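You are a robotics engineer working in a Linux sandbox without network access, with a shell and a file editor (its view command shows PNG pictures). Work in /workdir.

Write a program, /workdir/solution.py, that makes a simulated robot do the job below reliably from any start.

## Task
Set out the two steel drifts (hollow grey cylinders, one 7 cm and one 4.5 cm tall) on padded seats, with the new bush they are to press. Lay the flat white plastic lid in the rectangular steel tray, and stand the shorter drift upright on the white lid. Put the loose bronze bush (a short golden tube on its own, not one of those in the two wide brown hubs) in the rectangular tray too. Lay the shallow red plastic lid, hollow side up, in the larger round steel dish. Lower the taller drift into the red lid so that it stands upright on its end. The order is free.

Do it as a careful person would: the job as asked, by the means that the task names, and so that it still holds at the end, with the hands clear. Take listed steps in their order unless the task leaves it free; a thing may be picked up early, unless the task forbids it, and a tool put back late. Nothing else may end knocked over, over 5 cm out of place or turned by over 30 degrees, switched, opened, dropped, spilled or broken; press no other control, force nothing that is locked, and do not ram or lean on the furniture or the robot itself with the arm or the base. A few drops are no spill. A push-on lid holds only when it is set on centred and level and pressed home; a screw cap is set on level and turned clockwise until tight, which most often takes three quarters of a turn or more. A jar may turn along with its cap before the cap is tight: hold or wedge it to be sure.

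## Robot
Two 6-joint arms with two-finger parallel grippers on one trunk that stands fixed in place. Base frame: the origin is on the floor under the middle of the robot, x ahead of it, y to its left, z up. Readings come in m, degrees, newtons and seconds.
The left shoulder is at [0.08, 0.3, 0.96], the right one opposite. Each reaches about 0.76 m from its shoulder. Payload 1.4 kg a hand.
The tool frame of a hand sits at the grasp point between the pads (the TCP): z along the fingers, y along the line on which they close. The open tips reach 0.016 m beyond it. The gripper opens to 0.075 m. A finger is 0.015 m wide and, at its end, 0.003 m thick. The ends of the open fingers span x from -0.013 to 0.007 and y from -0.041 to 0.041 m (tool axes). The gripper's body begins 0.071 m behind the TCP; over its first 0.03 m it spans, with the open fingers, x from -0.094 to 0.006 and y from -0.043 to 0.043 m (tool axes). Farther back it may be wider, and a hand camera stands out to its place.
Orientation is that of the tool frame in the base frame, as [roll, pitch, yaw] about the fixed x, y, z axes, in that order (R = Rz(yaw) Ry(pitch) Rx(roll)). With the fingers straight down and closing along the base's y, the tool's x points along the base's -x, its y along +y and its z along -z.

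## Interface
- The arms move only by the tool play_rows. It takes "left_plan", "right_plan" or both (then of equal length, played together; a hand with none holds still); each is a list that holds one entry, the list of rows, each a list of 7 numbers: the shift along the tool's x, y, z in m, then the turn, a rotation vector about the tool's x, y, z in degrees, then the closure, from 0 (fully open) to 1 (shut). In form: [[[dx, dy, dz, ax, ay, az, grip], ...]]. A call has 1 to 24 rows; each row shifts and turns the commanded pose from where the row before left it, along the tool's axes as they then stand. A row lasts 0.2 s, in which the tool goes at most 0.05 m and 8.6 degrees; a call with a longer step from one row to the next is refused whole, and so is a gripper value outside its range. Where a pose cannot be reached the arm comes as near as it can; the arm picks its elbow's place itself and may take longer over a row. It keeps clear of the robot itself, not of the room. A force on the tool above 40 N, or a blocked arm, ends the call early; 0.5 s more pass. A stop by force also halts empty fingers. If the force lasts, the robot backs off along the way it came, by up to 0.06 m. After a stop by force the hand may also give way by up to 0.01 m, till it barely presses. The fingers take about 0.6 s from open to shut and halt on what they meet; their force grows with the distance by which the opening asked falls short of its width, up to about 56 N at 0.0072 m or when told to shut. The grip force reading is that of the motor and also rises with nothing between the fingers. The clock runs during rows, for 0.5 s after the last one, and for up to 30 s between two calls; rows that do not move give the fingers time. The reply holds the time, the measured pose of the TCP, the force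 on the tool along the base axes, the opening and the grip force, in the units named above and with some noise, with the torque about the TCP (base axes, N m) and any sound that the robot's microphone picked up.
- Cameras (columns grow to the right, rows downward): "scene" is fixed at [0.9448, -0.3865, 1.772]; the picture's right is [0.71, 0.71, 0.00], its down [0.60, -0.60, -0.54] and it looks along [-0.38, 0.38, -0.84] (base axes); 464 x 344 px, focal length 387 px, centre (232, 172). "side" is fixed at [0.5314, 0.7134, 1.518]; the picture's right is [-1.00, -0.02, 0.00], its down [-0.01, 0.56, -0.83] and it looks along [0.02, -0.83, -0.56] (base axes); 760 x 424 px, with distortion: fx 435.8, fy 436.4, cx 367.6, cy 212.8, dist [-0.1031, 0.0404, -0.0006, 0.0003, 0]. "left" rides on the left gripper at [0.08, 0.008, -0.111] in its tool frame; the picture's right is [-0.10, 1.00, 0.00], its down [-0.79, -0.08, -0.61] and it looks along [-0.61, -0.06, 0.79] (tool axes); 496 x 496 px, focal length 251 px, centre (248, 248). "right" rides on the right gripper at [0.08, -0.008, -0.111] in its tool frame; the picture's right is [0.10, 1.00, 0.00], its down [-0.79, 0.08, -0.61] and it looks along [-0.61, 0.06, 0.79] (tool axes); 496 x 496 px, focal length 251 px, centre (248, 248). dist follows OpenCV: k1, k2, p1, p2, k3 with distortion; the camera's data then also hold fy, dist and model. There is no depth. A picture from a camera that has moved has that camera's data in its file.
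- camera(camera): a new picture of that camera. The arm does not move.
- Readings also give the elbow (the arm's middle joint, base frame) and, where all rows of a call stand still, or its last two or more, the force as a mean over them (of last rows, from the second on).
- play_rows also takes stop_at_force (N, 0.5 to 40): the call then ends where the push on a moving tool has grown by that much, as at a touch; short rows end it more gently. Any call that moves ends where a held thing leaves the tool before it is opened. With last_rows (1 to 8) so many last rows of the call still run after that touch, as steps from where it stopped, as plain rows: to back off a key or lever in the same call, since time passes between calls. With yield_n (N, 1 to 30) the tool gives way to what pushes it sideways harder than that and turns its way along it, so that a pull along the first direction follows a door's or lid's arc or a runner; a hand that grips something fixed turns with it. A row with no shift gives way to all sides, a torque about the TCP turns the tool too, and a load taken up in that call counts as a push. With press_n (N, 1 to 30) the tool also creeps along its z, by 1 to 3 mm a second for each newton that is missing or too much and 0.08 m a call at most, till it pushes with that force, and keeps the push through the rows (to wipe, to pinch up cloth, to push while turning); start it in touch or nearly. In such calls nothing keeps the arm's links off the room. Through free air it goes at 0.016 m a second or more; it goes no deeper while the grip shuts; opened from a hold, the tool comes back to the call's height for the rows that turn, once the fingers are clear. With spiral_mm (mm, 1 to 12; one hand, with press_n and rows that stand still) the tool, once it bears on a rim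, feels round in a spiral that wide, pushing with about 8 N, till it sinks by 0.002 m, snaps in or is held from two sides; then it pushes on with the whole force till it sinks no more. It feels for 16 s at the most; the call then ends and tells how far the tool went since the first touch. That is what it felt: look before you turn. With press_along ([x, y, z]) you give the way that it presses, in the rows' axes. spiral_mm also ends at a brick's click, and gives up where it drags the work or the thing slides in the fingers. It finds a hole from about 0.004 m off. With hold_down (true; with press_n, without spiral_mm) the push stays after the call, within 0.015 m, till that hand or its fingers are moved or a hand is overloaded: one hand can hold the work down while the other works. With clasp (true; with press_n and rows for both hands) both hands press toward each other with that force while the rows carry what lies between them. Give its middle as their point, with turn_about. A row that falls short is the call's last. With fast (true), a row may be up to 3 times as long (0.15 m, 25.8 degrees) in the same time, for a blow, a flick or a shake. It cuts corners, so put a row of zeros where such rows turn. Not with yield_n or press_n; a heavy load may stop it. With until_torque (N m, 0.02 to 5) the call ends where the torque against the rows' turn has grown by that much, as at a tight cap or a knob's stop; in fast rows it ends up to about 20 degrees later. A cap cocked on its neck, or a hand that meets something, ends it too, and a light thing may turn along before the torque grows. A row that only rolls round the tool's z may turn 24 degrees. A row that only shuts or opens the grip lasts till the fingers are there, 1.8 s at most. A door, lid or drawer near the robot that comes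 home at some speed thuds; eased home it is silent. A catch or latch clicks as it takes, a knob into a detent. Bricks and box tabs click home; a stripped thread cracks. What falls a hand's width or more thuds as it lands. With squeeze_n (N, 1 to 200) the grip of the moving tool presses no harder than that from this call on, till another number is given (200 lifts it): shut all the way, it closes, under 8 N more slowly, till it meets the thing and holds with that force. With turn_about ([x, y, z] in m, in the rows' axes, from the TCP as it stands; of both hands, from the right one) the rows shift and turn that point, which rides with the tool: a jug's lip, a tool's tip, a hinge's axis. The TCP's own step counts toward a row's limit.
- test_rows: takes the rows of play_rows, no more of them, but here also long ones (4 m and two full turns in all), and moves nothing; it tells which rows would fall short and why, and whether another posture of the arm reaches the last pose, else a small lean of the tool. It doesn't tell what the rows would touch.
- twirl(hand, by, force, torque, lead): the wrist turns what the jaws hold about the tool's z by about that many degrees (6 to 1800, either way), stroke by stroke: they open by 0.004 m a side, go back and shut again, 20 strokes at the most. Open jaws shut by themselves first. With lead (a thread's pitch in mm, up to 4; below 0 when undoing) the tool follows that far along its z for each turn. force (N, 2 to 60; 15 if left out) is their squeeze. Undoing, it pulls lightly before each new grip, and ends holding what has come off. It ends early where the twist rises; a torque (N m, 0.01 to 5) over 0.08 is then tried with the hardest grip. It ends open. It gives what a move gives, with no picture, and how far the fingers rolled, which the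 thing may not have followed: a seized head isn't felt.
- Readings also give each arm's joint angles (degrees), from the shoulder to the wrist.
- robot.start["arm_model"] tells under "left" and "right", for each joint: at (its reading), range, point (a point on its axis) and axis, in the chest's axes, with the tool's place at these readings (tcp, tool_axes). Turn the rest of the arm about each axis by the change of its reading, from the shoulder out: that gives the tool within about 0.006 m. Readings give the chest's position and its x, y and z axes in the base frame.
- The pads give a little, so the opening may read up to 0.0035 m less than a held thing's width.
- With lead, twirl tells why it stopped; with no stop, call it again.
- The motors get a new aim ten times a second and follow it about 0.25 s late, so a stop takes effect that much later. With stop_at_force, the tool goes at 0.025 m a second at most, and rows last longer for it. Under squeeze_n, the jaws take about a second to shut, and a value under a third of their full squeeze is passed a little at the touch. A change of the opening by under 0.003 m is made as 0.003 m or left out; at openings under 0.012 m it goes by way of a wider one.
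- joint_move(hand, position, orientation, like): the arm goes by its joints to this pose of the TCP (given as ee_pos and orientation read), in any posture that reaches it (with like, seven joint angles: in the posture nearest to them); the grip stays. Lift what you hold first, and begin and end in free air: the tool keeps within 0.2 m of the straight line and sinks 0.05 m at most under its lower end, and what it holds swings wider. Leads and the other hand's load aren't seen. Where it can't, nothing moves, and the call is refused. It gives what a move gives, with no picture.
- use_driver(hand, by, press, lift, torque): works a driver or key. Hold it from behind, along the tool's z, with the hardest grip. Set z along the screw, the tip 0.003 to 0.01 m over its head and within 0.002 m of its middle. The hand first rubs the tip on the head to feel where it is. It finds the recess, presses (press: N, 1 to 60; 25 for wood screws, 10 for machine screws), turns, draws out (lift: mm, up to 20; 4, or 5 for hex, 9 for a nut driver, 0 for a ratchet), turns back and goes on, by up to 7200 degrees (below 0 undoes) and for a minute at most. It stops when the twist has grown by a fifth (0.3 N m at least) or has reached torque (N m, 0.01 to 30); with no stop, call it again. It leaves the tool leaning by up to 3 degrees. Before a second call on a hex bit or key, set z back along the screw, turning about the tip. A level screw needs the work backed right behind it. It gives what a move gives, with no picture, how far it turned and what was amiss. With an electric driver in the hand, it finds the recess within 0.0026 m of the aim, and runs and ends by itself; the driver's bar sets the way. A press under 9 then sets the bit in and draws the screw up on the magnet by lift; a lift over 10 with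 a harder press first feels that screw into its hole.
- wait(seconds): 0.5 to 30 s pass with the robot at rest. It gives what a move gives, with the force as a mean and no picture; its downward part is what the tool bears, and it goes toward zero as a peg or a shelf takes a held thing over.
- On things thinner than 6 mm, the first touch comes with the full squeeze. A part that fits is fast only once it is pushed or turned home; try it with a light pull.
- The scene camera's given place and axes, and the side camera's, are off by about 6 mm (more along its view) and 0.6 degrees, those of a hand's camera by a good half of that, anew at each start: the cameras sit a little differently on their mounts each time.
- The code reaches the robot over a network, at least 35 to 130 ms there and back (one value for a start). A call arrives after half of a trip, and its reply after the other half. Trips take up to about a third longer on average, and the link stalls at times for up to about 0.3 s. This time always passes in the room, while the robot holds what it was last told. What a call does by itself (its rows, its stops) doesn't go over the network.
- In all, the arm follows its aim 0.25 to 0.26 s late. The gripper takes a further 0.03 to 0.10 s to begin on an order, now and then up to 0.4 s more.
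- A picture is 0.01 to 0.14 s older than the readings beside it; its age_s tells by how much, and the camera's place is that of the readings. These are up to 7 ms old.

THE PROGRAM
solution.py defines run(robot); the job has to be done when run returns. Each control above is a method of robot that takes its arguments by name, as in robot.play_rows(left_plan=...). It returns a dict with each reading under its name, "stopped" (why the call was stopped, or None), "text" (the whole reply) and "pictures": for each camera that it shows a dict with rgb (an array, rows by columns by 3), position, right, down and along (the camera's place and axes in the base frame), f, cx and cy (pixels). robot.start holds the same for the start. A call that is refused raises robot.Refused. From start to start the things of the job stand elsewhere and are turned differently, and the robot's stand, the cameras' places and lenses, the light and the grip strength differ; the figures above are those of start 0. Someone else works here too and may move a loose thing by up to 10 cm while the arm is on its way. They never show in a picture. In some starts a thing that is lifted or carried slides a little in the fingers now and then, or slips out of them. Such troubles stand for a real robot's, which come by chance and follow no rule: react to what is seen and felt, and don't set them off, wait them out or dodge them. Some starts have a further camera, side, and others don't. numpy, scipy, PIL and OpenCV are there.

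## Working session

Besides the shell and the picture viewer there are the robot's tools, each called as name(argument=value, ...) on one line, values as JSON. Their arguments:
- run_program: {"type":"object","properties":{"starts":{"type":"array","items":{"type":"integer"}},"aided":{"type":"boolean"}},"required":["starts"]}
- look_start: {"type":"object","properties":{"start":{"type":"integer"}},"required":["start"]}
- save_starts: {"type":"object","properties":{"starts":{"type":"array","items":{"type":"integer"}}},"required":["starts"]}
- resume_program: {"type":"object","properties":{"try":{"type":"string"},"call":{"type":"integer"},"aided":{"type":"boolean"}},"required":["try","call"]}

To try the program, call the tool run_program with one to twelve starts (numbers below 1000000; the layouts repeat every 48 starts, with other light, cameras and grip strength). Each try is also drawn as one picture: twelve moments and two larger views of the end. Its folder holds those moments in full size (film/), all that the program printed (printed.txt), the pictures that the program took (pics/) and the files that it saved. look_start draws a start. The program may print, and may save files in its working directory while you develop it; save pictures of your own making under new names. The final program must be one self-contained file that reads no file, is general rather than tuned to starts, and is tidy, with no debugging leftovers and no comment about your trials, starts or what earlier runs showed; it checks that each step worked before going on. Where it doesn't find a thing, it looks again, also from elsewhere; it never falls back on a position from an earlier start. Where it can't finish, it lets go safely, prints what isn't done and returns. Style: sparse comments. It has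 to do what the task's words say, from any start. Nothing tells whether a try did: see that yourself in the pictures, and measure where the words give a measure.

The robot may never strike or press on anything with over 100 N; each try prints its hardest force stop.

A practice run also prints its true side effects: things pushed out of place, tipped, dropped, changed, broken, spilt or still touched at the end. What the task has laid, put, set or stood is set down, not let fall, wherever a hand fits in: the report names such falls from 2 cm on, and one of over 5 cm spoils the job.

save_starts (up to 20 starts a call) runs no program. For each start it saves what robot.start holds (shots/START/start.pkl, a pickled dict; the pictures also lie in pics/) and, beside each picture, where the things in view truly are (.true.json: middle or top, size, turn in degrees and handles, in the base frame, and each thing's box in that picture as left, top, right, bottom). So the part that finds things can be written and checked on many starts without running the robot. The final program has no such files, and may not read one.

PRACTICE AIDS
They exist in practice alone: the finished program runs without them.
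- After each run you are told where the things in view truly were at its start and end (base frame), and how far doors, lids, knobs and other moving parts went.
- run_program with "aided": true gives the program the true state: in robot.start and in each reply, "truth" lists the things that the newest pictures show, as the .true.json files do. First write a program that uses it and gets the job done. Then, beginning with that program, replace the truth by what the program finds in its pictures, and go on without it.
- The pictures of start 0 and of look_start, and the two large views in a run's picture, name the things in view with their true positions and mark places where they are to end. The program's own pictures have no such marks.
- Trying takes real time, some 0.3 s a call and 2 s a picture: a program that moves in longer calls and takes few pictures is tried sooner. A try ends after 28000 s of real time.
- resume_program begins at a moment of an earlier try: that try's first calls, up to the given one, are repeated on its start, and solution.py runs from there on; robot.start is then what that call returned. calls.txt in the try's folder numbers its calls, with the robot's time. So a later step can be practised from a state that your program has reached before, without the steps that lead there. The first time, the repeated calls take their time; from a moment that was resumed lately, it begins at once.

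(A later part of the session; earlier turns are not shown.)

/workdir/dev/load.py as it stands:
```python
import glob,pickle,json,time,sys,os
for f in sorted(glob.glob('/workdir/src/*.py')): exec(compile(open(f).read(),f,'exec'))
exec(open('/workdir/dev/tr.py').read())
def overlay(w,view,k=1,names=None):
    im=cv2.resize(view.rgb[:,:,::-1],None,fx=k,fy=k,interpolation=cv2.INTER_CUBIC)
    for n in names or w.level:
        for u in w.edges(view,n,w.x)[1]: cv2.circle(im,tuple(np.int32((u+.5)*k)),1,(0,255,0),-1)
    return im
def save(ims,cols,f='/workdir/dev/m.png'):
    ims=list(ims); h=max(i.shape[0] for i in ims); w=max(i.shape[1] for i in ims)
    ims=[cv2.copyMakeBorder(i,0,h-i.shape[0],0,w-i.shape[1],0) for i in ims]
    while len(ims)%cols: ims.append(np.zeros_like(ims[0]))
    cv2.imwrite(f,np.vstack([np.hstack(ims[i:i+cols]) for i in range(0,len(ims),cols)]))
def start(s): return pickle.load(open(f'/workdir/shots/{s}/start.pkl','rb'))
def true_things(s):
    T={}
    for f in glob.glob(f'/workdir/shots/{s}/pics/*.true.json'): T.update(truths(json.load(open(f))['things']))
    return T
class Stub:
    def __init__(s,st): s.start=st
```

```bash
cd /workdir; cat src/g_plan.py src/h_find.py
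```

```text
# How standing things are held: fingertip height over the foot and lead past the axis, spare opening to
# take and to leave, squeeze, how far the thing may lean when set down, and from how high it may be let go.
Grip = namedtuple("Grip", "height lead take leave squeeze lean drops")
GRIPS = {
    "bush": Grip(0.008, 0.002, 0.027, 0.007, 25, 9, (0, 0.005, 0.01)),
    "red lid": Grip(0.003, 0.002, 0.007, 0.007, 22, 12, (0, 0.005, 0.01)),
    "short drift": Grip(0.023, 0.005, 0.039, 0.024, 200, 3, (0,)),
    "tall drift": Grip(0.044, 0.005, 0.043, 0.028, 200, 3, (0,)),
}
Way = namedtuple("Way", "pose gap width")
Goal = namedtuple("Goal", "spots stance")
TILTS = range(40, 74, 3)
SWINGS = (0, 8, -8, 16, -16, 25, -25, 40, -40)
FALLEN_GRIPS = ([(tilt, 0) for tilt in (61, 55, 67, 73, 49, 40, 30, 20, 82, 90, 110, 125, 140, 150)]
                + [(tilt, 180) for tilt in (30, 40, 55, 70, 90, 120)] + [(90, 90), (90, -90)])
OVERHEAD = 0.975


def choose(arm, candidates, gap, path_margin, ignore=()):
    """The (score, pose) with the most room and reach for its cost, out of (cost, pose) pairs."""
    if not candidates:
        return -1.0, None
    costs, poses = np.array([c for c, _ in candidates]), stacked([pose for _, pose in candidates])
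    bound = np.minimum(reach(arm, poses) + 0.001, ROOM)
    able = bound > -0.003
    bound[able] = np.minimum(bound[able], room(arm.world, (poses[0][able], poses[1][able]), gap, ignore=ignore))
    winner = -1.0, None
    for k in np.argsort(costs - bound)[:40]:
        if bound[k] - costs[k] <= winner[0] + 0.0003:
            break
        pose = candidates[k][1]
        winner = max(winner, (min(bound[k], path_margin(pose)) - costs[k], pose), key=first)
    return winner


def shifted(pose, shift):
    return pose[0] + shift, pose[1]


def overhead(arm, pose, load=None):
    """The pose lifted until the hand and its load are above everything."""
    points = np.vstack(hand_points(MAX_GAP) + (() if load is None else (load,)))
    return raised(arm, pose, max(pose[0][2], OVERHEAD - (points @ pose[1][2]).min()))


def above(arm, pose, height):
    """On the slant along which the shoulder alone lowers the hand to the pose."""
    return shifted(pose, height * (UP - 0.4 * heading(bearing(arm.side, pose[0]))))


def run_up(pose):
    return shifted(pose, 0.012 * UP - 0.035 * pose[1][:, 2])


def in_tool(pose, frame):
    return (frame[0] - pose[0]) @ pose[1], pose[1].T @ frame[1]


def tool_at(frame, held):
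    R = frame[1] @ held[1].T
    return frame[0] - R @ held[0], R


def load_points(name, held):
    return placed(held, body_points(name))


def side_grips(arm, name):
    """Ways to hold a standing thing: a cost, the width between the pads, and the (cost, pose) pairs that do it."""
    foot, grip = arm.world.place(name), GRIPS[name]
    for tilt in sorted(TILTS, key=lambda t: abs(t - 49)):
        candidates = []
        for swing in SWINGS + (60, -60):
            azimuth = bearing(arm.side, foot) + swing
            R = attitude(azimuth, tilt)
            candidates.append((abs(swing) * 5e-5, (foot + grip.height * UP + grip.lead * heading(azimuth) - R @ TIP, R)))
        yield abs(tilt - 49) * 5e-5, 2 * SHAPES[name][0], candidates


def fallen_grips(arm, name):
    """The same for a fallen thing: from all round its axis, across it or by its ends."""
    (origin, axes), (radius, length, _) = arm.world.frame(name), SHAPES[name]
    for tilt, roll in FALLEN_GRIPS:
        height = GRIPS[name].height + 0.008 if roll == 0 and tilt <= 90 else length / 2
        candidates = []
        for spin, depth in product(range(0, 360, 10), (0.012, 0.008, 0.005)):
            R, ahead = attitude(spin, tilt, roll), heading(spin)
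            p = height * UP + (depth - abs(ahead @ R @ (TIP - HEEL)) / 2) * ahead - R @ (TIP + HEEL) / 2
            if tilt_of(axes @ R) < 75:
                candidates.append((0.4 * (0.012 - depth), (origin + axes @ p, axes @ R)))
        yield 0.0, length if abs(roll) == 90 else 2 * radius, candidates


def plan_take(arm, name, gap, width, candidates):
    def path_margin(pose):
        path = [overhead(arm, run_up(pose)), run_up(pose), pose, overhead(arm, pose)]
        return min(room_along(arm.world, path, gap, ignore=[name]), clearance(arm.world, placed(pose, swept(gap, width)), [name]))

    return choose(arm, candidates, gap, path_margin, [name])


def standing(arm, name, held, spot):
    """(cost, tool axes) pairs with which a held thing stands near a spot; the bush may also lie."""
    allowed = GRIPS[name].lean
    tilts = range(31, 74, 6) if name == "bush" else tilt_of(held[1].T) + np.arange(-allowed, allowed + 1, 3)
    for tilt, swing in product(tilts, SWINGS):
        R = attitude(bearing(arm.side, spot) + swing, tilt)
        lean = np.degrees(np.arccos(np.clip(R[2] @ held[1][:, 2], -1, 1)))
        lean = abs((lean + 45) % 90 - 45) if name == "bush" else lean
        if lean < allowed + 4:
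            yield abs(swing) * 5e-5 + 0.002 * lean / allowed, R


def crosswise(arm, name, held, spot):
    """The same for laying a drift across the arm's reach, where the wrist can take it so as to stand it up."""
    for turn, spin in product((-108, -95, 95, 108), range(0, 360, 10)):
        R = tipped(bearing(arm.side, spot) + turn, 90) @ rot(UP * np.radians(spin)) @ held[1].T
        roll = posture(arm.side, spot, R)[0][5]
        if tilt_of(R) < 70 and abs(roll) < 110:
            yield abs(roll) * 1e-5, R


def plan_set(arm, name, held, width, goal):
    """The pose that puts a held thing on one of the goal's spots."""
    load, gap = load_points(name, held), leaving(name, width, goal)
    candidates = []
    for turn_cost, R in goal.stance(arm, name, held, np.mean([spot for _, spot in goal.spots], 0)):
        offset = np.r_[(R @ middle(name, held))[:2], (load @ R[2]).min()]
        candidates += [(cost + turn_cost + 0.3 * drop, (spot + drop * UP - offset, R))
                       for (cost, spot), drop in product(goal.spots, GRIPS[name].drops)]

    def path_margin(pose):
        down = [overhead(arm, above(arm, pose, 0.03), load), above(arm, pose, 0.03), above(arm, pose, 0.015)]
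        away = [pose, run_up(pose), overhead(arm, run_up(pose))]
        return min(room_along(arm.world, down, gap, load, flat), room_along(arm.world, away, gap, None, flat))

    flat = ["white lid"]
    return choose(arm, candidates, gap, path_margin, flat)


def leaving(name, width, goal):
    return min(MAX_GAP, width + (GRIPS[name].leave if goal.stance is standing else 0.012))


def seat_goal(arm, name):
    """Where a thing may stand on its seat."""
    world, seat = arm.world, SEATS[name]
    origin, axes = world.frame(seat)
    origin = origin + floor_of(seat) * UP
    if name == "white lid":
        spots = [(0.1 * (0.012 - x) + 0.004 * (y < 0), origin + axes @ [x, y, 0]) for x in (0.012, 0.005) for y in (0.027, -0.027)]
        return Goal([(cost - min(0, clearance(world, spot + body_points(name), [name, seat])), spot) for cost, spot in spots], standing)
    if seat == "tray":
        spots = origin + np.mgrid[-0.03:0.03:7j, -0.054:0.054:13j, 0:0:1j].reshape(3, -1).T @ axes.T
        if not world.upright("white lid") or world.seat("white lid") != "tray":
            spots = spots[(spots - origin) @ axes[:, 1] < -0.04]
        gaps = clearance(world, spots[:, None] + body_points(name) + 0.002 * UP, [name])
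        return Goal([(0.5 * max(0, ROOM - gap), spot) for gap, spot in zip(gaps, spots) if gap > 0.002], standing)
    play, price = {"white lid": (0.016, 0.15), "dish": (0.021, 0.1), "red lid": (0.004, 0.6)}[seat]
    ways = [heading(a) * r for r in (play / 2, play) for a in range(0, 360, 45)]
    return Goal([(price * np.linalg.norm(way), origin + way) for way in [np.zeros(3)] + ways], standing)


def free_spots(world, name, costs):
    """The cheapest few (cost, place) pairs on the free strip along the bench's edge."""
    spots = np.mgrid[0.04:0.1:4j, -0.42:0.42:43j, BENCH:BENCH:1j].reshape(3, -1).T
    spots[:, 0] -= world.past_edge(spots * [0, 1, 0])
    cost = costs(spots) + 0.03 * np.maximum(0, 0.06 - world.past_edge(spots))
    for other in set(world.level) - {name}:
        frame = world.frame(other)
        apart = np.linalg.norm((spots - middle(other, frame))[:, :2], axis=1) - SHAPES[other][0] - SHAPES[name][0]
        cost += 0.15 * np.maximum(0, 0.06 - apart)
    return [(cost[k] - cost.min(), spots[k]) for k in np.argsort(cost)[:5]]


def aside_goal(arm, name):
    """Standing on the bench near its seat, out of the lanes along which the hands go to the containers."""
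    containers = [arm.world.place(other) for other in CONTAINERS if other in arm.world.level]
    own = CONTAINERS[name in ("red lid", "tall drift")]

    def costs(spots):
        cost = 0.1 * np.maximum(0, np.linalg.norm(spots - arm_base(arm.side), axis=1) - 0.58)
        for place in containers:
            side = "left" if place[1] > 0 else "right"
            cost += 0.05 * np.maximum(0, 0.09 - abs((spots - place) @ heading(bearing(side, place) + 90)))
        return cost + (0.02 * abs(spots[:, 1] - arm.world.place(own)[1]) if own in arm.world.level else 0)

    return Goal(free_spots(arm.world, name, costs), standing)


def turning_goal(arm, name):
    """Lying on the bench near the shoulder."""
    def costs(spots):
        return 0.1 * np.maximum(0.42, np.linalg.norm(spots - arm_base(arm.side), axis=1))

    return Goal(free_spots(arm.world, name, costs), crosswise)


def plan_carry(arm, name, goal):
    """The best (score, way) to take a thing such that it can also be put down at the goal."""
    world, winner = arm.world, (-1.0, None)
    frame = world.frame(name)
    for cost, width, candidates in (side_grips if world.upright(name) else fallen_grips)(arm, name):
        if not (candidates and goal.spots and any(goal.stance(arm, name, in_tool(candidates[0][1], frame), goal.spots[0][1]))):
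            continue
        for gap in sorted({min(MAX_GAP, width + spare) for spare in (GRIPS[name].take, 0.014)}, reverse=True):
            price = cost + 0.5 * max(0, min(0.024, GRIPS[name].take) - gap + width)
            score, pose = plan_take(arm, name, gap, width, candidates) if ROOM - price > winner[0] else winner
            if score - price > max(winner[0], -0.005):
                with world.without(name):
                    there = plan_set(arm, name, in_tool(pose, frame), width, goal)[0]
                winner = max(winner, (min(score, there) - price, Way(pose, gap, width)), key=first)
                if there < score:
                    break
    return winner


HOOK_GAP, PINCH_GAP, SLIP_GAP = 0.05, 0.04, 0.012
LID_RADIUS, LID_INSET, LID_READY = SHAPES["white lid"][0], 0.015, 0.024


def hook_lead(tilt):
    """How far beyond the white lid's middle the fingertips are when they bear on its far edge."""
    return np.sqrt(LID_RADIUS ** 2 - HOOK_GAP ** 2 / 4) + 0.004 * np.tan(np.radians(tilt))


def plan_hook(arm):
    """The pose behind the white lid from which it is drawn to the bench's edge."""
    world, lid = arm.world, arm.world.place("white lid")
    candidates = []
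    for azimuth, tilt in product(range(-50, 51, 10), range(30, 55, 4)):
        R = attitude(azimuth, tilt)
        pose = lid + (hook_lead(tilt) + 0.007) * heading(azimuth) - R @ TIP, R
        candidates.append((abs(azimuth) * 8e-5 + abs(tilt - 42) * 5e-5, pose))

    def path_margin(pose):
        ahead = forward(pose)
        way = -((world.past_edge(lid) - LID_INSET) / ahead[0] + 0.007) * ahead
        trail = lid + np.linspace(0.4, 1, 8)[:, None, None] * way + body_points("white lid")
        return min(room_along(world, [overhead(arm, pose), pose, shifted(pose, way)], HOOK_GAP, ignore=["white lid"]),
                   clearance(world, trail, ["white lid"]).min() + 0.008)

    return choose(arm, candidates, HOOK_GAP, path_margin, ["white lid"])


def forward(pose):
    return unit(pose[1][:, 2] * [1, 1, 0])


def pinching(world, azimuth, tilt, roll):
    """The pose with one finger over and one under the overhanging part of the white lid."""
    lid, R, ahead = world.place("white lid"), attitude(azimuth, tilt, roll), heading(azimuth)
    fingers = hand_points(PINCH_GAP)[0] @ R.T
    low = fingers[fingers @ R[:, 1] * R[2, 1] < 0] + (LID_RADIUS - 0.004) * -ahead + lid
    back = max(0, (world.past_edge(low).max() + 0.005) / ahead[0])
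    return lid + 0.003 * UP - (LID_RADIUS - 0.004 + back) * ahead, R


def plan_pinch(arm):
    world, candidates = arm.world, []
    for azimuth, tilt, roll in product(range(-45, 46, 15), (84, 78, 72, 66), (90, -90)):
        pose = pinching(world, azimuth, tilt, roll)
        overlap = LID_RADIUS + TIP[2] - np.linalg.norm((pose[0] - world.place("white lid"))[:2])
        hinge = posture(arm.side, *backed(pose))[2][3]
        if overlap > 0.011 and np.hypot(max(0, hinge[0] - 0.14), max(0, hinge[2] - 0.94)) > 0.055:
            candidates.append((0.5 * (0.02 - overlap) + (84 - tilt) * 2e-4 + abs(azimuth) * 2e-5 + (roll < 0) * 0.001, pose))

    def path_margin(pose):
        path = [overhead(arm, backed(pose)), backed(pose), pose]
        return min(room_along(world, path, PINCH_GAP, ignore=["white lid"]), reach(arm, stacked(path)).min() + 0.007)

    return choose(arm, candidates, PINCH_GAP, path_margin, ["white lid"])


def backed(pose):
    return shifted(pose, -0.03 * forward(pose))


def plan_lay(arm, held, goal):
    """The pose that rests the white lid's far edge such that the lid will lie on one of the goal's spots."""
    world, load = arm.world, load_points("white lid", held)
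    candidates = []
    for (cost, spot), swing, tilt in product(goal.spots, range(-32, 25, 8), range(43, 66, 3)):
        azimuth = bearing(arm.side, spot) + swing
        R = attitude(azimuth, tilt, 90 * np.sign(held[1][1, 2]))
        toe = spot + LID_RADIUS * heading(azimuth)
        candidates.append((cost + (65 - tilt) * 2e-4, (toe - R @ held[0] - LID_RADIUS * R[:, 2], R)))

    def path_margin(pose):
        return min(room_along(world, [overhead(arm, above(arm, pose, 0.03), load), above(arm, pose, 0.03), pose], SLIP_GAP),
                   room_along(world, [pose, slid_out(pose), overhead(arm, slid_out(pose))], SLIP_GAP))

    return choose(arm, candidates, SLIP_GAP, path_margin)


def pinched(up, ahead=LID_RADIUS):
    """The white lid's frame in the tool frame when it is pinched."""
    return np.array([0, -up * 0.0025, ahead]), rot([-up * np.pi / 2, 0, 0])


def plan_white_lid(arm):
    """The worst score of the moves that the white lid still needs."""
    near = arm.world.past_edge(arm.world.place("white lid")) < LID_READY
    score, pose = plan_pinch(arm) if near else plan_hook(arm)
    if pose is None:
        return score
    with arm.world.without("white lid"):
        return min(score + 0.003 * near, plan_lay(arm, pinched(1), seat_goal(arm, "white lid"))[0] + 0.002)


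def slid_out(pose):
    return shifted(pose, 0.002 * UP - 0.028 * pose[1][:, 2])


LIDS = ("white lid", "red lid")

# Tilts of its axis at which a thing may come to rest after a fall.
RESTS = {"white lid": (20, 40, 60), "red lid": (180, 20, 42, 64, 116, 138, 160), "bush": (90,),
         "short drift": (90,), "tall drift": (90, 62, 102)}


def stances(name, fallen):
    """The (azimuth, tilt) pairs in which a thing is looked for."""
    if name == "tray":
        return [(azimuth, 0) for azimuth in range(-80, 91, 10)]
    turns = {90: range(0, 180 if name == "bush" else 360, 15), 180: [0]}
    return [(0, 0)] + [(a, tilt) for tilt in RESTS.get(name, ()) if fallen for a in turns.get(tilt, range(0, 360, 20))]


def resting(world, name, spots, axes):
    """The origins of a thing whose middle is over these spots and whose lowest part rests on something."""
    points = body_points(name) @ axes.T
    low = points[points[:, 2] < points[:, 2].min() + 0.001]
    origins = spots - axes[:, 2] * SHAPES[name][1] / 2
    origins[..., 2] = world.surface(origins + low.mean(0), name) - low[:, 2].min()
    return origins


def vacant(world, name, origins, axes):
    """Where a thing would not run through another, and has something to lean on if it needs that."""
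    radius, height, _ = SHAPES[name]
    heights, middles = (body_points(name) @ axes[2]), middle(name, (origins, axes))
    girth, leans = radius if abs(axes[2, 2]) > 0.99 else min(radius, height / 2), 0.1 < abs(axes[2, 2]) < 0.99
    free, propped = world.past_edge(middles) > -0.005, not leans
    for other in world.level:
        frame = world.frame(other)
        if world.upright(other):
            apart = beyond_rim(other, (middles - frame[0]) @ frame[1])
            apart = abs(apart) if other in CARRIERS[name] else apart
            low, high = (origins[:, 2] + h - frame[0][2] for h in (heights.min(), heights.max()))
            level = (low < SHAPES[other][1] - 0.001) & (high > 0.001)
            free &= ~level | leans | (apart > girth - 0.005)
            propped |= level & (apart < max(radius, height / 2) + 0.005)
    return free & propped


def odds_map(view, name, origins, axes, step):
    """Log odds for a thing at each of many places, leaving aside what may hide it."""
    odds, middles = np.zeros(len(origins)), middle(name, (origins, axes))
    ahead = (middles - view.pose[0]) @ view.pose[1][:, 2] > 0.05
    todo = np.flatnonzero(ahead & (abs(view.project(middles) - view.size / 2) < 0.55 * view.size).all(1))
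    eyes = (view.pose[0] - origins) @ axes
    todo = todo[np.argsort(unit(eyes[todo])[:, 2])]
    for part in np.array_split(todo, 1 + len(todo) // 600) if len(todo) else ():
        facing = rot(np.arctan2(eyes[part, 1], eyes[part, 0])[:, None] * UP * (name != "tray"))
        points, tangents, outer = contour(name, np.median(np.einsum("ki,kij->kj", eyes[part], facing), 0))
        few, turned = np.linspace(0, len(points) - 1, 36).astype(int), axes @ facing
        points, tangents = placed((origins[part], turned), points[few]), tangents[few] @ turned.swapaxes(1, 2)
        odds[part] = traits(view, middles[part], points, tangents, outer[few], step) @ looks(name, axes) / len(few)
    return odds


def weigh(world, views, name, spot, stance, span):
    """Log odds for a thing near a spot, and the likeliest such spot."""
    axes = tipped(*stance)
    origin = resting(world, name, spot, axes)
    odds, shifts = zip(*(world.evidence(view, name, origin, axes, span) for view in views))
    return sum(odds), spot + np.average(shifts, 0, np.maximum(odds, 0.01))


def search(world, views, name):
    """The likeliest (log odds, origin, axes) of a thing anywhere on the bench."""
    step = 0.005 if CARRIERS[name] else 0.008
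    grid = np.mgrid[0.34:0.85:step, -0.56:0.56:step, 0:1][..., 0]
    spots, fallen = grid.reshape(3, -1).T, name in world.lost_at
    away = np.linalg.norm((spots - world.lost_at.get(name, spots))[:, :2], axis=1)
    doubt, peaks = np.clip(60 * (away - 0.11), 0, 14), {}
    lowest = resting(world, name, spots, LEVEL)
    sight = np.mean([[world.in_sight(view, lowest + share * SHAPES[name][1] * UP, name) for view in views] for share in (0.2, 0.7)], 0)
    for stance in stances(name, fallen):
        axes = tipped(*stance)
        origins = resting(world, name, spots, axes)
        free = vacant(world, name, origins, axes) & (away < {0: 9, 90: 0.35}.get(stance[1], 0.16))
        odds = np.zeros((len(views), len(spots)))
        odds[:, free] = [odds_map(view, name, origins[free], axes, step) for view in views]
        total = maximum_filter((odds * sight).reshape(-1, *grid.shape[1:]), (1, 3, 3)).sum(0)
        total = np.where(free, cv2.blur(total, (3, 3)).ravel() - doubt, -99).reshape(total.shape)
        tops = np.flatnonzero((total == maximum_filter(total, 7)).ravel() & free)
        peaks.setdefault(stance[1], []).extend((total.flat[k], k, stance) for k in tops)
    finds = [(-99.0, spots[0], (0, 0))]
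    for tilt, found in peaks.items():
        for _, k, stance in sorted(found, reverse=True)[:8 if tilt in (0, 90) else 3]:
            odds, spot = weigh(world, views, name, spots[k], stance, 0.008)
            for turn, lean in [(8, 0), (0, 8), (4, 0), (0, 4)] if tilt % 180 and odds > 0 else ():
                for sign in (1, -1):
                    other = stance[0] + sign * turn, stance[1] + sign * lean * (tilt != 90)
                    odds, spot, stance = max((odds, spot, stance), (*weigh(world, views, name, spot, other, 0.004), other), key=first)
            if fallen:
                odds, spot = weigh(world, views, name, spot, stance, 0.004)
            finds.append((odds - doubt[k] - (tilt > 0) - 2 * (tilt % 90 > 0) - 3 * (tilt > 110), spot, stance))
    world.finds = sorted(finds, key=first, reverse=True)
    odds, spot, stance = max(finds, key=first)
    return odds, resting(world, name, spot, tipped(*stance)), tipped(*stance)


def groove_depth(world, view, name):
    """How much darker a line runs round a drift near its supposed foot than near its top."""
    (origin, axes), (radius, length, _) = world.frame(name), SHAPES[name]
    eye = (view.pose[0] - origin) @ axes
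    around = radius * heading(np.degrees(np.arctan2(eye[1], eye[0])) + np.linspace(-50, 50, 11))
    heights = length * np.array([[0.28], [0.72]]) + np.linspace(-0.005, 0.005, 21)
    points = origin + (around[:, None, None] + heights[..., None] * UP) @ axes.T
    pixels = view.project(points)
    seen = view.shows(pixels) & world.in_sight(view, points.reshape(-1, 3), name).reshape(pixels.shape[:-1])
    light = view.read(view.log, pixels[seen.all((1, 2))]).mean(-1)
    if len(light) < 5:
        return 0.0
    dips = maximum_filter(np.minimum(light[..., :-6], light[..., 6:]) - light[..., 3:-3], (1, 1, 3))
    return np.subtract(*np.median(dips, 0).max(-1))


def take_stock(world, views, names):
    """Bring the named things up to date from a set of pictures; return the log odds of each."""
    x, cov, last_seen, finds = world.x, world.cov.copy(), dict(world.last_seen), {}
    for needed in (1.0, 4.0, 1.0, None):
        world.x, world.cov, world.last_seen = x.copy(), cov.copy(), dict(last_seen)
        for name in set(finds) & set(world.level):
            world.assume(name, *finds[name], 0.008)
        odds = Counter()
        for view in views:
            odds.update(world.update(view))
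        for name in list(world.level):
            if odds[name] < DOUBT:
                world.forget(name)
        missing = [name for name in names if name not in world.level]
        usable = [view for view in views if view.aligned]
        if not missing or needed is None:
            for name in [name for name in world.level if "drift" in name]:
                if sum(groove_depth(world, view, name) for view in usable) < -0.3:
                    origin, axes = world.frame(name)
                    world.assume(name, origin + SHAPES[name][1] * axes[:, 2], axes * [-1, 1, -1], 0.003)
            world.lost_at = {name: place for name, place in world.lost_at.items() if name in missing}
            return odds
        if len(usable) == len(world.fixed):
            missing = [name for name in missing if not CARRIERS[name]] or missing
        for name in missing:
            found, *frame = search(world, usable, name)
            if found > needed:
                finds[name] = frame
                world.assume(name, *frame, 0.008)
```

```bash
cd /workdir; cat src/i_watch.py src/j_moves.py src/k_job.py
```

```text
# Where a hand looks from: ahead of its start, out from the middle, and its azimuth inward.
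VANTAGES = [(0.08, 0.19, 8), (0.14, 0.12, 12), (0.04, 0.3, -4), (0.1, 0.06, 0)]


def peering(arm, place):
    """The steepest pose over a place that the arm reaches with ease."""
    poses = [(np.r_[place[:2], BENCH + 0.14], attitude(bearing(arm.side, place), tilt)) for tilt in range(25, 60, 5)]
    return next((pose for pose in poses if reach(arm, pose) > 0.015), poses[-1])


class Setback(Exception):
    """A step did not work; the things must be looked for again."""


class Watcher:
    """Moves the hands through free air and keeps the estimate of the world up to date."""

    def __init__(self, robot):
        self.robot, self.world = robot, World(robot.start)
        self.arms = {side: Arm(robot, self.world, side) for side in SIGN}
        self.home = {side: (arm.pose()[0] + [-0.03, 0, 0.18], attitude(0, 40)) for side, arm in self.arms.items()}
        self.doubts, self.odds, self.dropped = Counter(), Counter(), set()

    def note(self, *a):
        pass

    def at_large(self):
        return [name for name in SHAPES if all(not arm.holds or arm.holds.name != name for arm in self.arms.values())]

    def missing(self):
        return [name for name in self.at_large() if name not in self.world.level]

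    def load(self, arm):
        return load_points(arm.holds.name, arm.holds.frame) if arm.holds else None

    def holding(self, arm):
        return arm.holds and 0.8 * arm.holds.width - 0.001 < arm.gap < arm.holds.width + 0.001

    def check_hold(self, arm):
        if arm.holds and not self.holding(arm):
            raise Setback(f"the {arm.holds.name} is not between the fingers")

    def go(self, arm, *poses, **options):
        if not arm.move(*poses, **options):
            raise Setback(f"the {arm.side} hand was stopped")
        self.check_hold(arm)

    def cross(self, arm, target):
        """Bring the hand over a pose, nowhere higher than the things on the way require."""
        start, load = arm.pose(), self.load(arm)
        step = 0.015 if arm.holds else 0.025
        p, R = stacked([start] + between(start, target, step))
        lowest = (R[:, 2] @ np.vstack(hand_points(MAX_GAP) + ((load,) if arm.holds else ())).T).min(1)
        height, free = np.maximum(p[:, 2], BENCH + 0.12 - lowest), True
        for level in BENCH + np.arange(0.11, 0.075 if self.missing() else 0.015, -0.005):
            trial = np.maximum(p[:, 2], level - lowest)
            free = free & (room(self.world, raised(arm, (p, R), trial), arm.gap, load) > 0.016)
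            height[free] = trial[free]
        apart = np.linalg.norm(p[:, None, :2] - p[:, :2], axis=-1)
        height = (height - np.maximum(apart - step, 0)).max(1)
        self.go(arm, *zip(*raised(arm, (p, R), height)), step=0.031)

    def picture(self, camera):
        """A new view, with the robot and what it holds masked out."""
        view = View(camera, self.robot.camera(camera=camera)["pictures"][camera])
        if camera in SIGN:
            arm = self.arms[camera]
            self.world.mask_hand(view, arm.gap)
            if arm.holds:
                hide(view, self.load(arm), 6)
            return view
        self.world.aim(view, self.world.x)
        ball = 0.04 * np.vstack([np.eye(3), -np.eye(3)])
        for arm in self.arms.values():
            joints = posture(arm.side, *arm.pose())[2][:5]
            joints = np.vstack([joints, placed(arm.pose(), np.array([[-OFFSET, 0, -0.1]]))])
            for part in [np.vstack([a + ball, b + ball]) for a, b in zip(joints, joints[1:])]:
                hide(view, part)
            for part in gripper_parts(arm.gap):
                hide(view, placed(arm.pose(), part))
        return view

    def watch(self, arm):
        return self.world.update(self.picture(arm.side))

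    def confirm(self, arm, *names):
        """Look again, and give up the step if one of these things has gone from its place."""
        for name in names:
            self.world.loosen(name, 0.002)
        odds = self.watch(arm)
        for name in names:
            if odds.get(name, 0) < DOUBT - max(0, self.doubts[name] - 1):
                self.doubts[name] += 1
                raise Setback(f"the {name} is not where it was")

    def rise(self):
        for side, arm in self.arms.items():
            self.go(arm, (self.home[side][0] - 0.09 * UP, attitude(0, 10)), self.home[side])

    def survey(self, vantage):
        """Look at the whole bench with every camera."""
        ahead, out, inward = vantage
        views = []
        for side, arm in self.arms.items():
            place = np.array([self.home[side][0][0] + 0.03 + ahead, out * SIGN[side], BENCH + 0.17])
            self.cross(arm, (place, attitude(-inward * SIGN[side], 35)))
            views.append(self.picture(side))
            for place in self.world.lost_at.values():
                if SIGN[side] * place[1] > -0.2:
                    self.cross(arm, peering(arm, place - (0.11 - ahead / 2) * heading(bearing(side, place))))
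                    views.append(self.picture(side))
            self.cross(arm, self.home[side])
            self.world.loosen(side, 0.004)
        views = [self.picture(camera) for camera in self.world.fixed] + views
        for name in self.world.level:
            self.world.loosen(name, 0.002)
        self.odds = take_stock(self.world, views, self.at_large())


class Handler(Watcher):
    """The single moves: taking, carrying and setting down."""

    def descend(self, arm, pose, heights):
        """Come down toward a pose in steps, each of which mends the error of the last."""
        for height in heights:
            if arm.pose()[0][2] - pose[0][2] > height:
                self.go(arm, above(arm, pose, height), step=0.006)

    def bear_down(self, arm, pose, give):
        """Lower the hand from about this pose until something holds it up by `give`."""
        for depth in np.arange(give - 0.002, give + 0.016, 0.003):
            if not arm.push(shifted(pose, -depth * UP), step=0.004) or arm.read()[0][2] - arm.goal[0][2] > give:
                return

    def grasp(self, arm, name, width, squeeze, goals):
        arm.set_gap(0, squeeze_n=squeeze)
        origin, axes = in_tool(arm.pose(), self.world.frame(name))
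        del self.world.level[name]
        arm.holds = Hold(name, width, (origin - middle(name, (origin, axes)) * [0, 1, 0], axes), goals)
        self.check_hold(arm)

    def release(self, arm, gap, spot, axes):
        name, arm.holds = arm.holds.name, None
        arm.set_gap(gap)
        self.dropped.discard(name)
        self.world.assume(name, resting(self.world, name, spot, axes), axes, 0.005)
        if self.world.seat(name):
            self.world.loosen(self.world.seat(name), 0.003)

    def take(self, arm, name, way, goals):
        held = in_tool(way.pose, self.world.frame(name))

        def look():
            self.confirm(arm, name)
            return tool_at(self.world.frame(name), held)

        arm.set_gap(way.gap, squeeze_n=200)
        self.cross(arm, shifted(run_up(way.pose), 0.04 * UP))
        pose = look()
        self.cross(arm, run_up(pose))
        self.go(arm, run_up(pose), step=0.015, tolerance=0.002)
        pose = look()
        if room(self.world, pose, way.gap, swept(way.gap, way.width), [name]) < -0.008:
            raise Setback(f"no room to take the {name}")
        self.go(arm, shifted(pose, 0.003 * UP), step=0.01, tolerance=0.0015)
        self.go(arm, pose, step=0.01)
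        self.grasp(arm, name, way.width, GRIPS[name].squeeze, goals)
        self.go(arm, raised(arm, pose, pose[0][2] + 0.02), step=0.006, tolerance=0.004)
        self.watch(arm)

    def bring(self, arm):
        """Carry what the hand holds over the first of its goals that has room; return that goal and the final pose."""
        name, width, held, goals = arm.holds

        def plan():
            for make in goals:
                goal = make(arm, name)
                score, pose = plan_lay(arm, held, goal) if name == "white lid" else plan_set(arm, name, held, width, goal)
                self.note("plan", name, make.__name__, score, pose)
                if score > -0.006:
                    return goal, pose
            raise Setback(f"no room to put the {name} down")

        self.cross(arm, above(arm, plan()[1], 0.03))
        self.confirm(arm, *CONTAINERS)
        goal, pose = plan()
        self.cross(arm, above(arm, pose, 0.03))
        return goal, pose

    def set_down(self, arm):
        name, width, held, _ = arm.holds
        goal, pose = self.bring(arm)
        self.descend(arm, pose, (0.03, 0.022))
        self.watch(arm)
        self.descend(arm, pose, (0.014, 0.008, 0.003))
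        points = placed(pose, self.load(arm))
        if points[:, 2].min() - self.world.surface(points.mean(0), name) < 0.003:
            self.bear_down(arm, pose, 0.012 if "drift" in name else 0.005)
        else:
            self.go(arm, pose, step=0.005)
        self.check_hold(arm)
        x, y, z = pose[1] @ held[1][:, 2]
        axes = LEVEL if abs(z) > 0.7 else tipped(np.degrees(np.arctan2(y, x)), 90)
        self.release(arm, leaving(name, width, goal), placed(arm.pose(), self.load(arm)).mean(0), axes)
        self.go(arm, pose, run_up(pose), overhead(arm, run_up(pose)), step=0.01)
        self.watch(arm)

    def draw_to_edge(self, arm):
        """Hook the white lid from behind and draw it until it overhangs the bench."""
        arm.set_gap(HOOK_GAP, squeeze_n=200)
        self.cross(arm, shifted(plan_hook(arm)[1], 0.06 * UP))
        self.confirm(arm, "white lid")
        score, pose = plan_hook(arm)
        if score < -0.002:
            raise Setback("no room to draw the white lid to the edge")
        lid = self.world.place("white lid")
        self.cross(arm, shifted(pose, 0.02 * UP))
        self.go(arm, shifted(pose, 0.02 * UP), step=0.015, tolerance=0.002)
        self.confirm(arm, "white lid")
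        pose = shifted(pose, self.world.place("white lid") - lid)
        self.go(arm, shifted(pose, 0.008 * UP), step=0.005, tolerance=0.002)
        self.bear_down(arm, pose, 0.005)
        pressed, back, drawn = self.world.true_tool(arm.side, *arm.goal), -forward(pose), 0.0
        for _ in range(4):
            p, R = arm.pose()
            lid = p + R @ TIP + hook_lead(tilt_of(R)) * back
            left = (self.world.past_edge(lid) - LID_INSET - 0.002) / -back[0]
            if left < 0.002:
                break
            drawn += left
            arm.push(shifted(pressed, drawn * back))
        arm.push((p - 0.004 * back + 0.003 * UP, R))
        self.go(arm, (p - 0.008 * back + 0.03 * UP, R), step=0.01)
        self.world.assume("white lid", np.r_[lid[:2], BENCH], LEVEL, 0.005)
        self.cross(arm, (lid * [1, 1, 0] - 0.07 * heading(0) + (BENCH + 0.08) * UP, attitude(0, 50)))
        self.confirm(arm, "white lid")

    def pinch(self, arm, goals):
        """Take the white lid by its overhang."""
        score, pose = plan_pinch(arm)
        self.note("pinch", score, pose)
        if score < 0:
            raise Setback("no room to pinch the white lid")
        arm.set_gap(PINCH_GAP, squeeze_n=200)
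        self.cross(arm, shifted(backed(pose), 0.05 * UP))
        self.confirm(arm, "white lid")
        R = pose[1]
        pose = pinching(self.world, np.degrees(np.arctan2(R[1, 2], R[0, 2])), tilt_of(R), 90 * np.sign(R[2, 1]))
        self.go(arm, backed(pose), step=0.015, tolerance=0.003)
        self.go(arm, pose, step=0.008, tolerance=0.002)
        self.grasp(arm, "white lid", SHAPES["white lid"][1], 40, goals)
        arm.holds = arm.holds._replace(frame=pinched(np.sign(R[2, 1]), arm.holds.frame[0][2]))
        self.go(arm, shifted(pose, 0.035 * UP), step=0.008)

    def lay(self, arm):
        """Rest the white lid's far edge and let it slip off the lower finger."""
        _, pose = self.bring(arm)
        self.descend(arm, pose, (0.03, 0.018, 0.008))
        self.bear_down(arm, pose, 0.004)
        self.check_hold(arm)
        p, R = arm.pose()
        self.release(arm, SLIP_GAP, p + R @ arm.holds.frame[0] + LID_RADIUS * (R[:, 2] - forward((p, R))), LEVEL)
        self.go(arm, slid_out((p, R)), step=0.003)
        self.go(arm, overhead(arm, slid_out((p, R))), step=0.015)
        self.watch(arm)


Option = namedtuple("Option", "score arm name way goals")
NO_OPTION = Option(-1.0, None, None, None, ())
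EASY, FEASIBLE = 0.003, -0.004


def best_of(options):
    best = NO_OPTION
    for option in options:
        best = max(best, option, key=first)
        if best.score > EASY:
            break
    return best


class Job(Handler):
    """Picks the next move from what the cameras show, until everything is on its seat."""

    def __init__(self, robot):
        super().__init__(robot)
        self.detours = Counter()

    def pending(self):
        return [name for name in SEATS if not self.seated(name)]

    def seated(self, name):
        if name not in self.world.level or name in self.dropped or not (name == "bush" or self.world.upright(name)):
            return False
        return name in CONTAINERS or self.world.seat(name) == SEATS[name] and self.seated(SEATS[name])

    def movable(self):
        burdened = [self.world.seat(name) for name in self.world.level]
        return [name for name in self.pending() if name in self.world.level and name not in burdened]

    def goals(self, name):
        """Where a thing may be put, the most useful place first."""
        return (seat_goal,) * self.seated(SEATS[name]) + (aside_goal,) + (turning_goal,) * ("drift" in name)

    def carries(self, name, goal):
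        """Each hand's best way to bring a thing to a goal."""
        goals = self.goals(name)
        y = np.mean([self.world.place(n)[1] for n in [name] + [SEATS[name]] * (goal is seat_goal)])
        for arm in sorted(self.arms.values(), key=lambda a: -SIGN[a.side] * y):
            score, way = (plan_white_lid(arm), None) if name == "white lid" else plan_carry(arm, name, goal(arm, name))
            yield Option(score, arm, name, way, goals[goals.index(goal):])

    def options(self):
        """Moves that bring a thing to its seat, or a fallen one nearer to standing."""
        for name in self.movable():
            upright, goals = self.world.upright(name), self.goals(name)
            if seat_goal in goals and (name != "white lid" or upright and not self.world.seat(name)):
                yield from self.carries(name, seat_goal)
            if not upright and name != "white lid" and self.detours[name] < 4:
                for goal, price in ((aside_goal, 0.004), (turning_goal, 0.007)):
                    if goal in goals:
                        yield from (option._replace(score=min(option.score, max(FEASIBLE / 2, option.score - price)))
                                    for option in self.carries(name, goal))

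    def clearings(self, score):
        """Moves that set a standing thing aside, where that makes way for a better option."""
        for name in self.movable():
            if name != "white lid" and self.world.upright(name) and self.detours[name] < 2:
                option = best_of(self.carries(name, aside_goal))
                if option.score > score:
                    spot = aside_goal(option.arm, name).spots[0][1]
                    with self.world.without(name):
                        self.world.assume(name, spot, LEVEL, 0.001)
                        after = best_of(self.options()).score
                    yield option._replace(score=min(option.score, after - 0.003))

    def next_move(self):
        for name in [name for name in SEATS if name in self.dropped]:
            self.dropped.discard(name)
            if not self.seated(name) or name in GRIPS and best_of(self.carries(name, seat_goal)).score > 0:
                self.dropped.add(name)
        best = best_of(self.options())
        return best if best.score > -0.0015 else best_of([best, *self.clearings(best.score)])

    def deliver(self, arm):
        name, _, _, goals = arm.holds
        arm.holds = arm.holds._replace(goals=[goal for goal in goals if goal in self.goals(name)])
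        if name == "white lid":
            self.lay(arm)
        else:
            self.set_down(arm)

    def step(self):
        """Bring one thing nearer to its seat; false if there is no way to."""
        for arm in self.arms.values():
            if arm.holds:
                self.deliver(arm)
                return True
        score, arm, name, way, goals = self.next_move()
        self.note("OPTION", name, arm and arm.side, goals and goals[0].__name__, score, way and way.pose, way and way.gap, way and way.width)
        if score < FEASIBLE:
            return False
        if name != "white lid":
            self.take(arm, name, way, goals)
        else:
            if self.world.past_edge(self.world.place(name)) > LID_READY:
                self.draw_to_edge(arm)
            if self.world.past_edge(self.world.place(name)) > LID_READY:
                raise Setback("the white lid does not overhang enough")
            self.pinch(arm, goals)
        self.detours[name] += goals[0] is not seat_goal
        self.deliver(arm)
        return True

    def recover(self):
        """Let go of what is not properly held and draw the hands away from the bench."""
        world = self.world
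        for arm in self.arms.values():
            if arm.holds:
                arm.set_gap(0)
            if arm.holds and not self.holding(arm):
                name, place, arm.holds = arm.holds.name, arm.pose()[0], None
                arm.set_gap(min(MAX_GAP, arm.gap + 0.02), squeeze_n=200)
                self.dropped.add(name)
                world.lost_at[name] = place
                for other in world.level:
                    if np.linalg.norm((world.place(other) - place)[:2]) < 0.15:
                        world.loosen(other, 0.008)
            pose = arm.pose()
            if pose[0][2] < BENCH + 0.1:
                clear = above(arm, pose, 0.03) if arm.holds else run_up(pose)
                arm.move(clear, overhead(arm, clear, self.load(arm)), step=0.01)

    def attempt(self, action):
        try:
            return action()
        except (Setback, self.robot.Refused) as setback:
            print(f"Setback: {setback}.")
            self.note("SETBACK", setback)
            self.recover()
            return True

    def advance(self, looks):
        """Look, then make one move; false if none was made."""
        self.survey(VANTAGES[looks % len(VANTAGES)])
        unsure = not self.world.edge or self.missing() and not looks
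        return bool(self.pending()) and not unsure and self.step()

    def retire(self):
        for arm in self.arms.values():
            if arm.holds:
                arm.holds = arm.holds._replace(goals=[aside_goal, turning_goal])
                self.deliver(arm)
            self.cross(arm, self.home[arm.side])

    def work(self):
        self.attempt(self.rise)
        looks = 0
        for _ in range(40):
            looks = 0 if self.attempt(lambda: self.advance(looks)) else looks + 1
            if looks and not self.pending():
                return
            if looks > len(VANTAGES):
                break
        self.attempt(self.retire)


def run(robot):
    job = Job(robot)
    job.work()
    for name in job.pending():
        print(f"Not done: the {name} is not on its seat, the {SEATS[name]}.")
```

View /workdir/runs/025_start35/film.png

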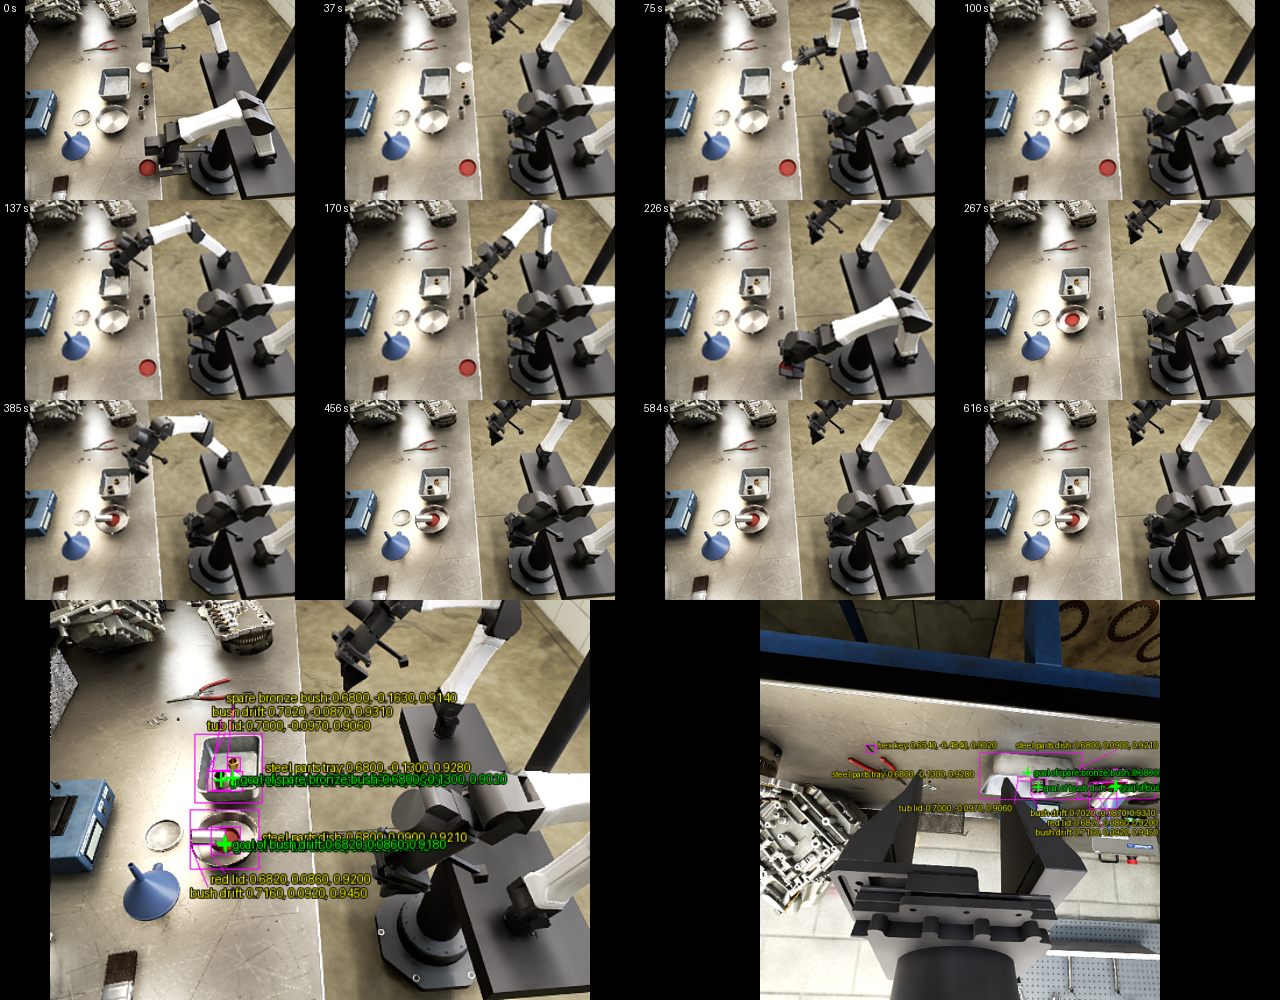

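```bash
cd /workdir; cat dev/tr.py dev/xl.py; cat dev/replay.py; ls dev/tmp /tmp/*.py; sed -n 170,190p runs/025_start35/calls.txt | cut -c1-200; ls runs/025_start35/pics | sed -n 55,80p | tr '\n' ' '
```

```text
def truths(T):
    out={}
    for t in T:
        if t['name']=='steel parts tray' and 'top' in t and 'tray' not in out: out['tray']=(np.r_[t['top'][:2],.9],np.radians((t.get('yaw',0)+180)%180-90),0,np.array(t['top']))
        if 'centre' not in t or 'size' not in t: continue
        n={'tub lid':'white lid','red lid':'red lid','spare bronze bush':'bush','steel parts dish':'dish','steel parts tray':'tray'}.get(t['name'])
        if t['name']=='bush drift': n='tall drift' if max(t['size'])>0.06 else 'short drift'
        if n: out[n]=(np.r_[t['centre'][:2],t['foot_top_z'][0]],np.radians((t.get('yaw',0)+180)%180-90) if n=='tray' else 0.0,t.get('tilt'),np.array(t['centre']))
    return out
import pickle
np.set_printoptions(precision=4, suppress=True, linewidth=200)
def say(*a): print(*a,file=open('out.txt','a'))
LOG=[]; TRUTH={}; MOVES=[]; J=[]; FRESH={}
class Spy:
    def __init__(s,robot): s.r=robot; s.start=robot.start; s.Refused=robot.Refused; s.rd={k:v for k,v in robot.start.items() if k not in('pictures','text','truth','arm_model')}; TRUTH.update(truths(robot.start.get('truth',[]))); s.n=0
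    def camera(s,**k):
        r=s.r.camera(**k); s.n+=1; r['rd']=dict(s.rd); r.pop('text',0); FRESH.clear(); FRESH.update(truths(r.get('truth',[]))); TRUTH.update(FRESH)
        if J: w=J[0].world; r['state']=dict(x=w.x.copy(),cov=w.cov.copy(),level=dict(w.level),stance=dict(w.stance),lost_at=dict(w.lost_at),edge=dict(w.edge),poses={k:(a.pose(),a.gap) for k,a in J[0].arms.items()},holds={k:tuple(a.holds)[:3] if a.holds else None for k,a in J[0].arms.items()},last=dict(w.last_seen))
        r['known']=dict(TRUTH); LOG.append((s.n,k['camera'],r)); return r
    def play_rows(s,**k):
        r=s.r.play_rows(**k); s.n+=1; s.rd={a:v for a,v in r.items() if a not in('pictures','text','truth')}
        if r['stopped']: say('   STOP',s.n,r['stopped'][:140])
        x=[l for l in r['text'].split('\n') if not l.startswith(('left','right','chest','time','stop','truth')) and l.strip()]
        if x: say('   TEXT',s.n,str(x)[:200])
        return r
    def test_rows(s,**k): s.n+=1; return s.r.test_rows(**k)
    def dump(s): pickle.dump((s.start,LOG,MOVES),open('log.pkl','wb'))
_play=Arm.play
def play(s,poses,**o):
    ok=_play(s,poses,**o); MOVES.append((s.robot.n,s.side,s.command,s.goal,s.read(),s.pose(),s.reply[s.side+'_force'],s.gap)); return ok
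Arm.play=play
def brief(x):
    if isinstance(x,tuple) and len(x)==2 and np.shape(x[1])==(3,3): return '%s az%.0f t%.0f'%(np.round(x[0],3),np.degrees(np.arctan2(x[1][1,2],x[1][0,2])),tilt_of(x[1]))
    if isinstance(x,float): return '%.4f'%x
    return x
def note(s,*a): say('#%d'%s.robot.n,*map(brief,a))
Watcher.note=note
def show(a,tag=''):
    p,R=a.pose(); q,Q=a.read(); L=a.reply
    say(f"  {tag} #{a.robot.n} {a.side[0]}",p,'t%.1f'%tilt_of(R),'err',np.round((q-a.goal[0])*1e3),'F',np.round(L[a.side+'_force']),'gap',a.gap,L[a.side+'_finger_force'],'slack %.0f/%.0f'%(posture(a.side,q,Q)[1]*1e3,posture(a.side,p,R)[1]*1e3))
def wrap(cls,name):
    f=getattr(cls,name)
    def g(s,arm,*a,**k):
        try: return f(s,arm,*a,**k)
        finally: show(arm,name)
    setattr(cls,name,g)
for n in ('grasp','release','bear_down'): wrap(Handler,n)
# replay(d, n): world state and the 3-4 views of the survey that ended at call n
exec(open('/workdir/dev/load.py').read())
np.set_printoptions(precision=3,suppress=True,linewidth=200)
def replay(d,n,side=True,data=None):
    st,LOG,M=data or pickle.load(open(d+'/log.pkl','rb')); w=World(st)
    k=[i for i,l in enumerate(LOG) if l[0]==n][0]; j=k-len(w.fixed); i=j
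    while i>0 and LOG[i-1][1] in SIGN and not LOG[i-1][2].get('solo'): i-=1
    grp=LOG[max(i,j-1) if 'stance' not in LOG[k][2]['state'] else i:k+1]; S=grp[-1][2]['state']
    w.x,w.cov,w.level,w.last_seen=S['x'].copy(),S['cov'].copy(),dict(S['level']),dict(S['last'])
    w.stance=dict(S.get('stance') or {n:LEVEL for n in SHAPES}); w.lost_at=dict(S.get('lost_at',{})); w.edge=dict(S.get('edge',{}))
    views=[]; T=dict(grp[-1][2]['known'])
    for _,cam,r in grp[-len(w.fixed):]+grp[:-len(w.fixed)]:
        if cam=='side' and not side: continue
        v=View(cam,r['pictures'][cam])
        if cam in SIGN: w.mask_hand(v,r['rd'][cam+'_finger_gap'])
        views.append(v)
    if not side: w.fixed=['scene']
    if not w.edge: w.edge={'left':(0,T['tray'][0][0]-.195)}
    for nm in w.level: w.loosen(nm,.002)
    return w,views,T
/tmp/a_base.py
/tmp/al.py
/tmp/b_view.py
/tmp/c_shapes.py
/tmp/d_world.py
/tmp/e_arm.py
/tmp/f_room.py
/tmp/feat.py
/tmp/g.py
/tmp/g_plan.py
/tmp/h_find.py
/tmp/i_watch.py
/tmp/j_moves.py
/tmp/k_job.py
/tmp/mine.py
/tmp/mine2.py
/tmp/mine3.py
/tmp/p.py
/tmp/rl.py
/tmp/sag.py
/tmp/slide.py
/tmp/slip.py
/tmp/syn.py
/tmp/t1.py
/tmp/t10.py
/tmp/t11.py
/tmp/t2.py
/tmp/t3.py
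/tmp/t4.py
/tmp/t5.py
/tmp/t6.py
/tmp/t7.py
/tmp/t8.py
/tmp/t9.py
/tmp/train.py
/tmp/train2.py
/tmp/train3.py
/tmp/v1.py
/tmp/v2.py
/tmp/v3.py
/tmp/v4.py
/tmp/v5.py
/tmp/v6.py
/tmp/v7.py
/tmp/v8.py
/tmp/v9.py
/tmp/views.py

dev/tmp:
syn.py
t1.py
t10.py
t2.py
t3.py
t4.py
t5.py
t6.py
t7.py
t8.py
t9.py
train.py
train2.py
train3.py
170 277.9 s play_rows
171 278.8 s play_rows
172 278.9 s camera
173 281.0 s play_rows
174 282.0 s play_rows
175 282.8 s play_rows
176 284.5 s play_rows
177 286.0 s play_rows
178 287.4 s play_rows
179 288.8 s play_rows
180 288.8 s camera
181 293.0 s play_rows
182 293.0 s camera
183 294.5 s play_rows
184 295.2 s play_rows
185 296.2 s play_rows
186 301.7 s play_rows
187 302.5 s play_rows
188 302.7 s camera
189 306.6 s play_rows
190 306.6 s camera
111_side.json 111_side.png 114_right.json 114_right.png 119_right.json 119_right.png 128_right.json 128_right.png 130_right.json 130_right.png 134_right.json 134_right.png 143_right.json 143_right.png 145_left.json 145_left.png 149_right.json 149_right.png 151_scene.json 151_scene.png 152_side.json 152_side.png 155_left.json 155_left.png 158_left.json 158_left.png 
```

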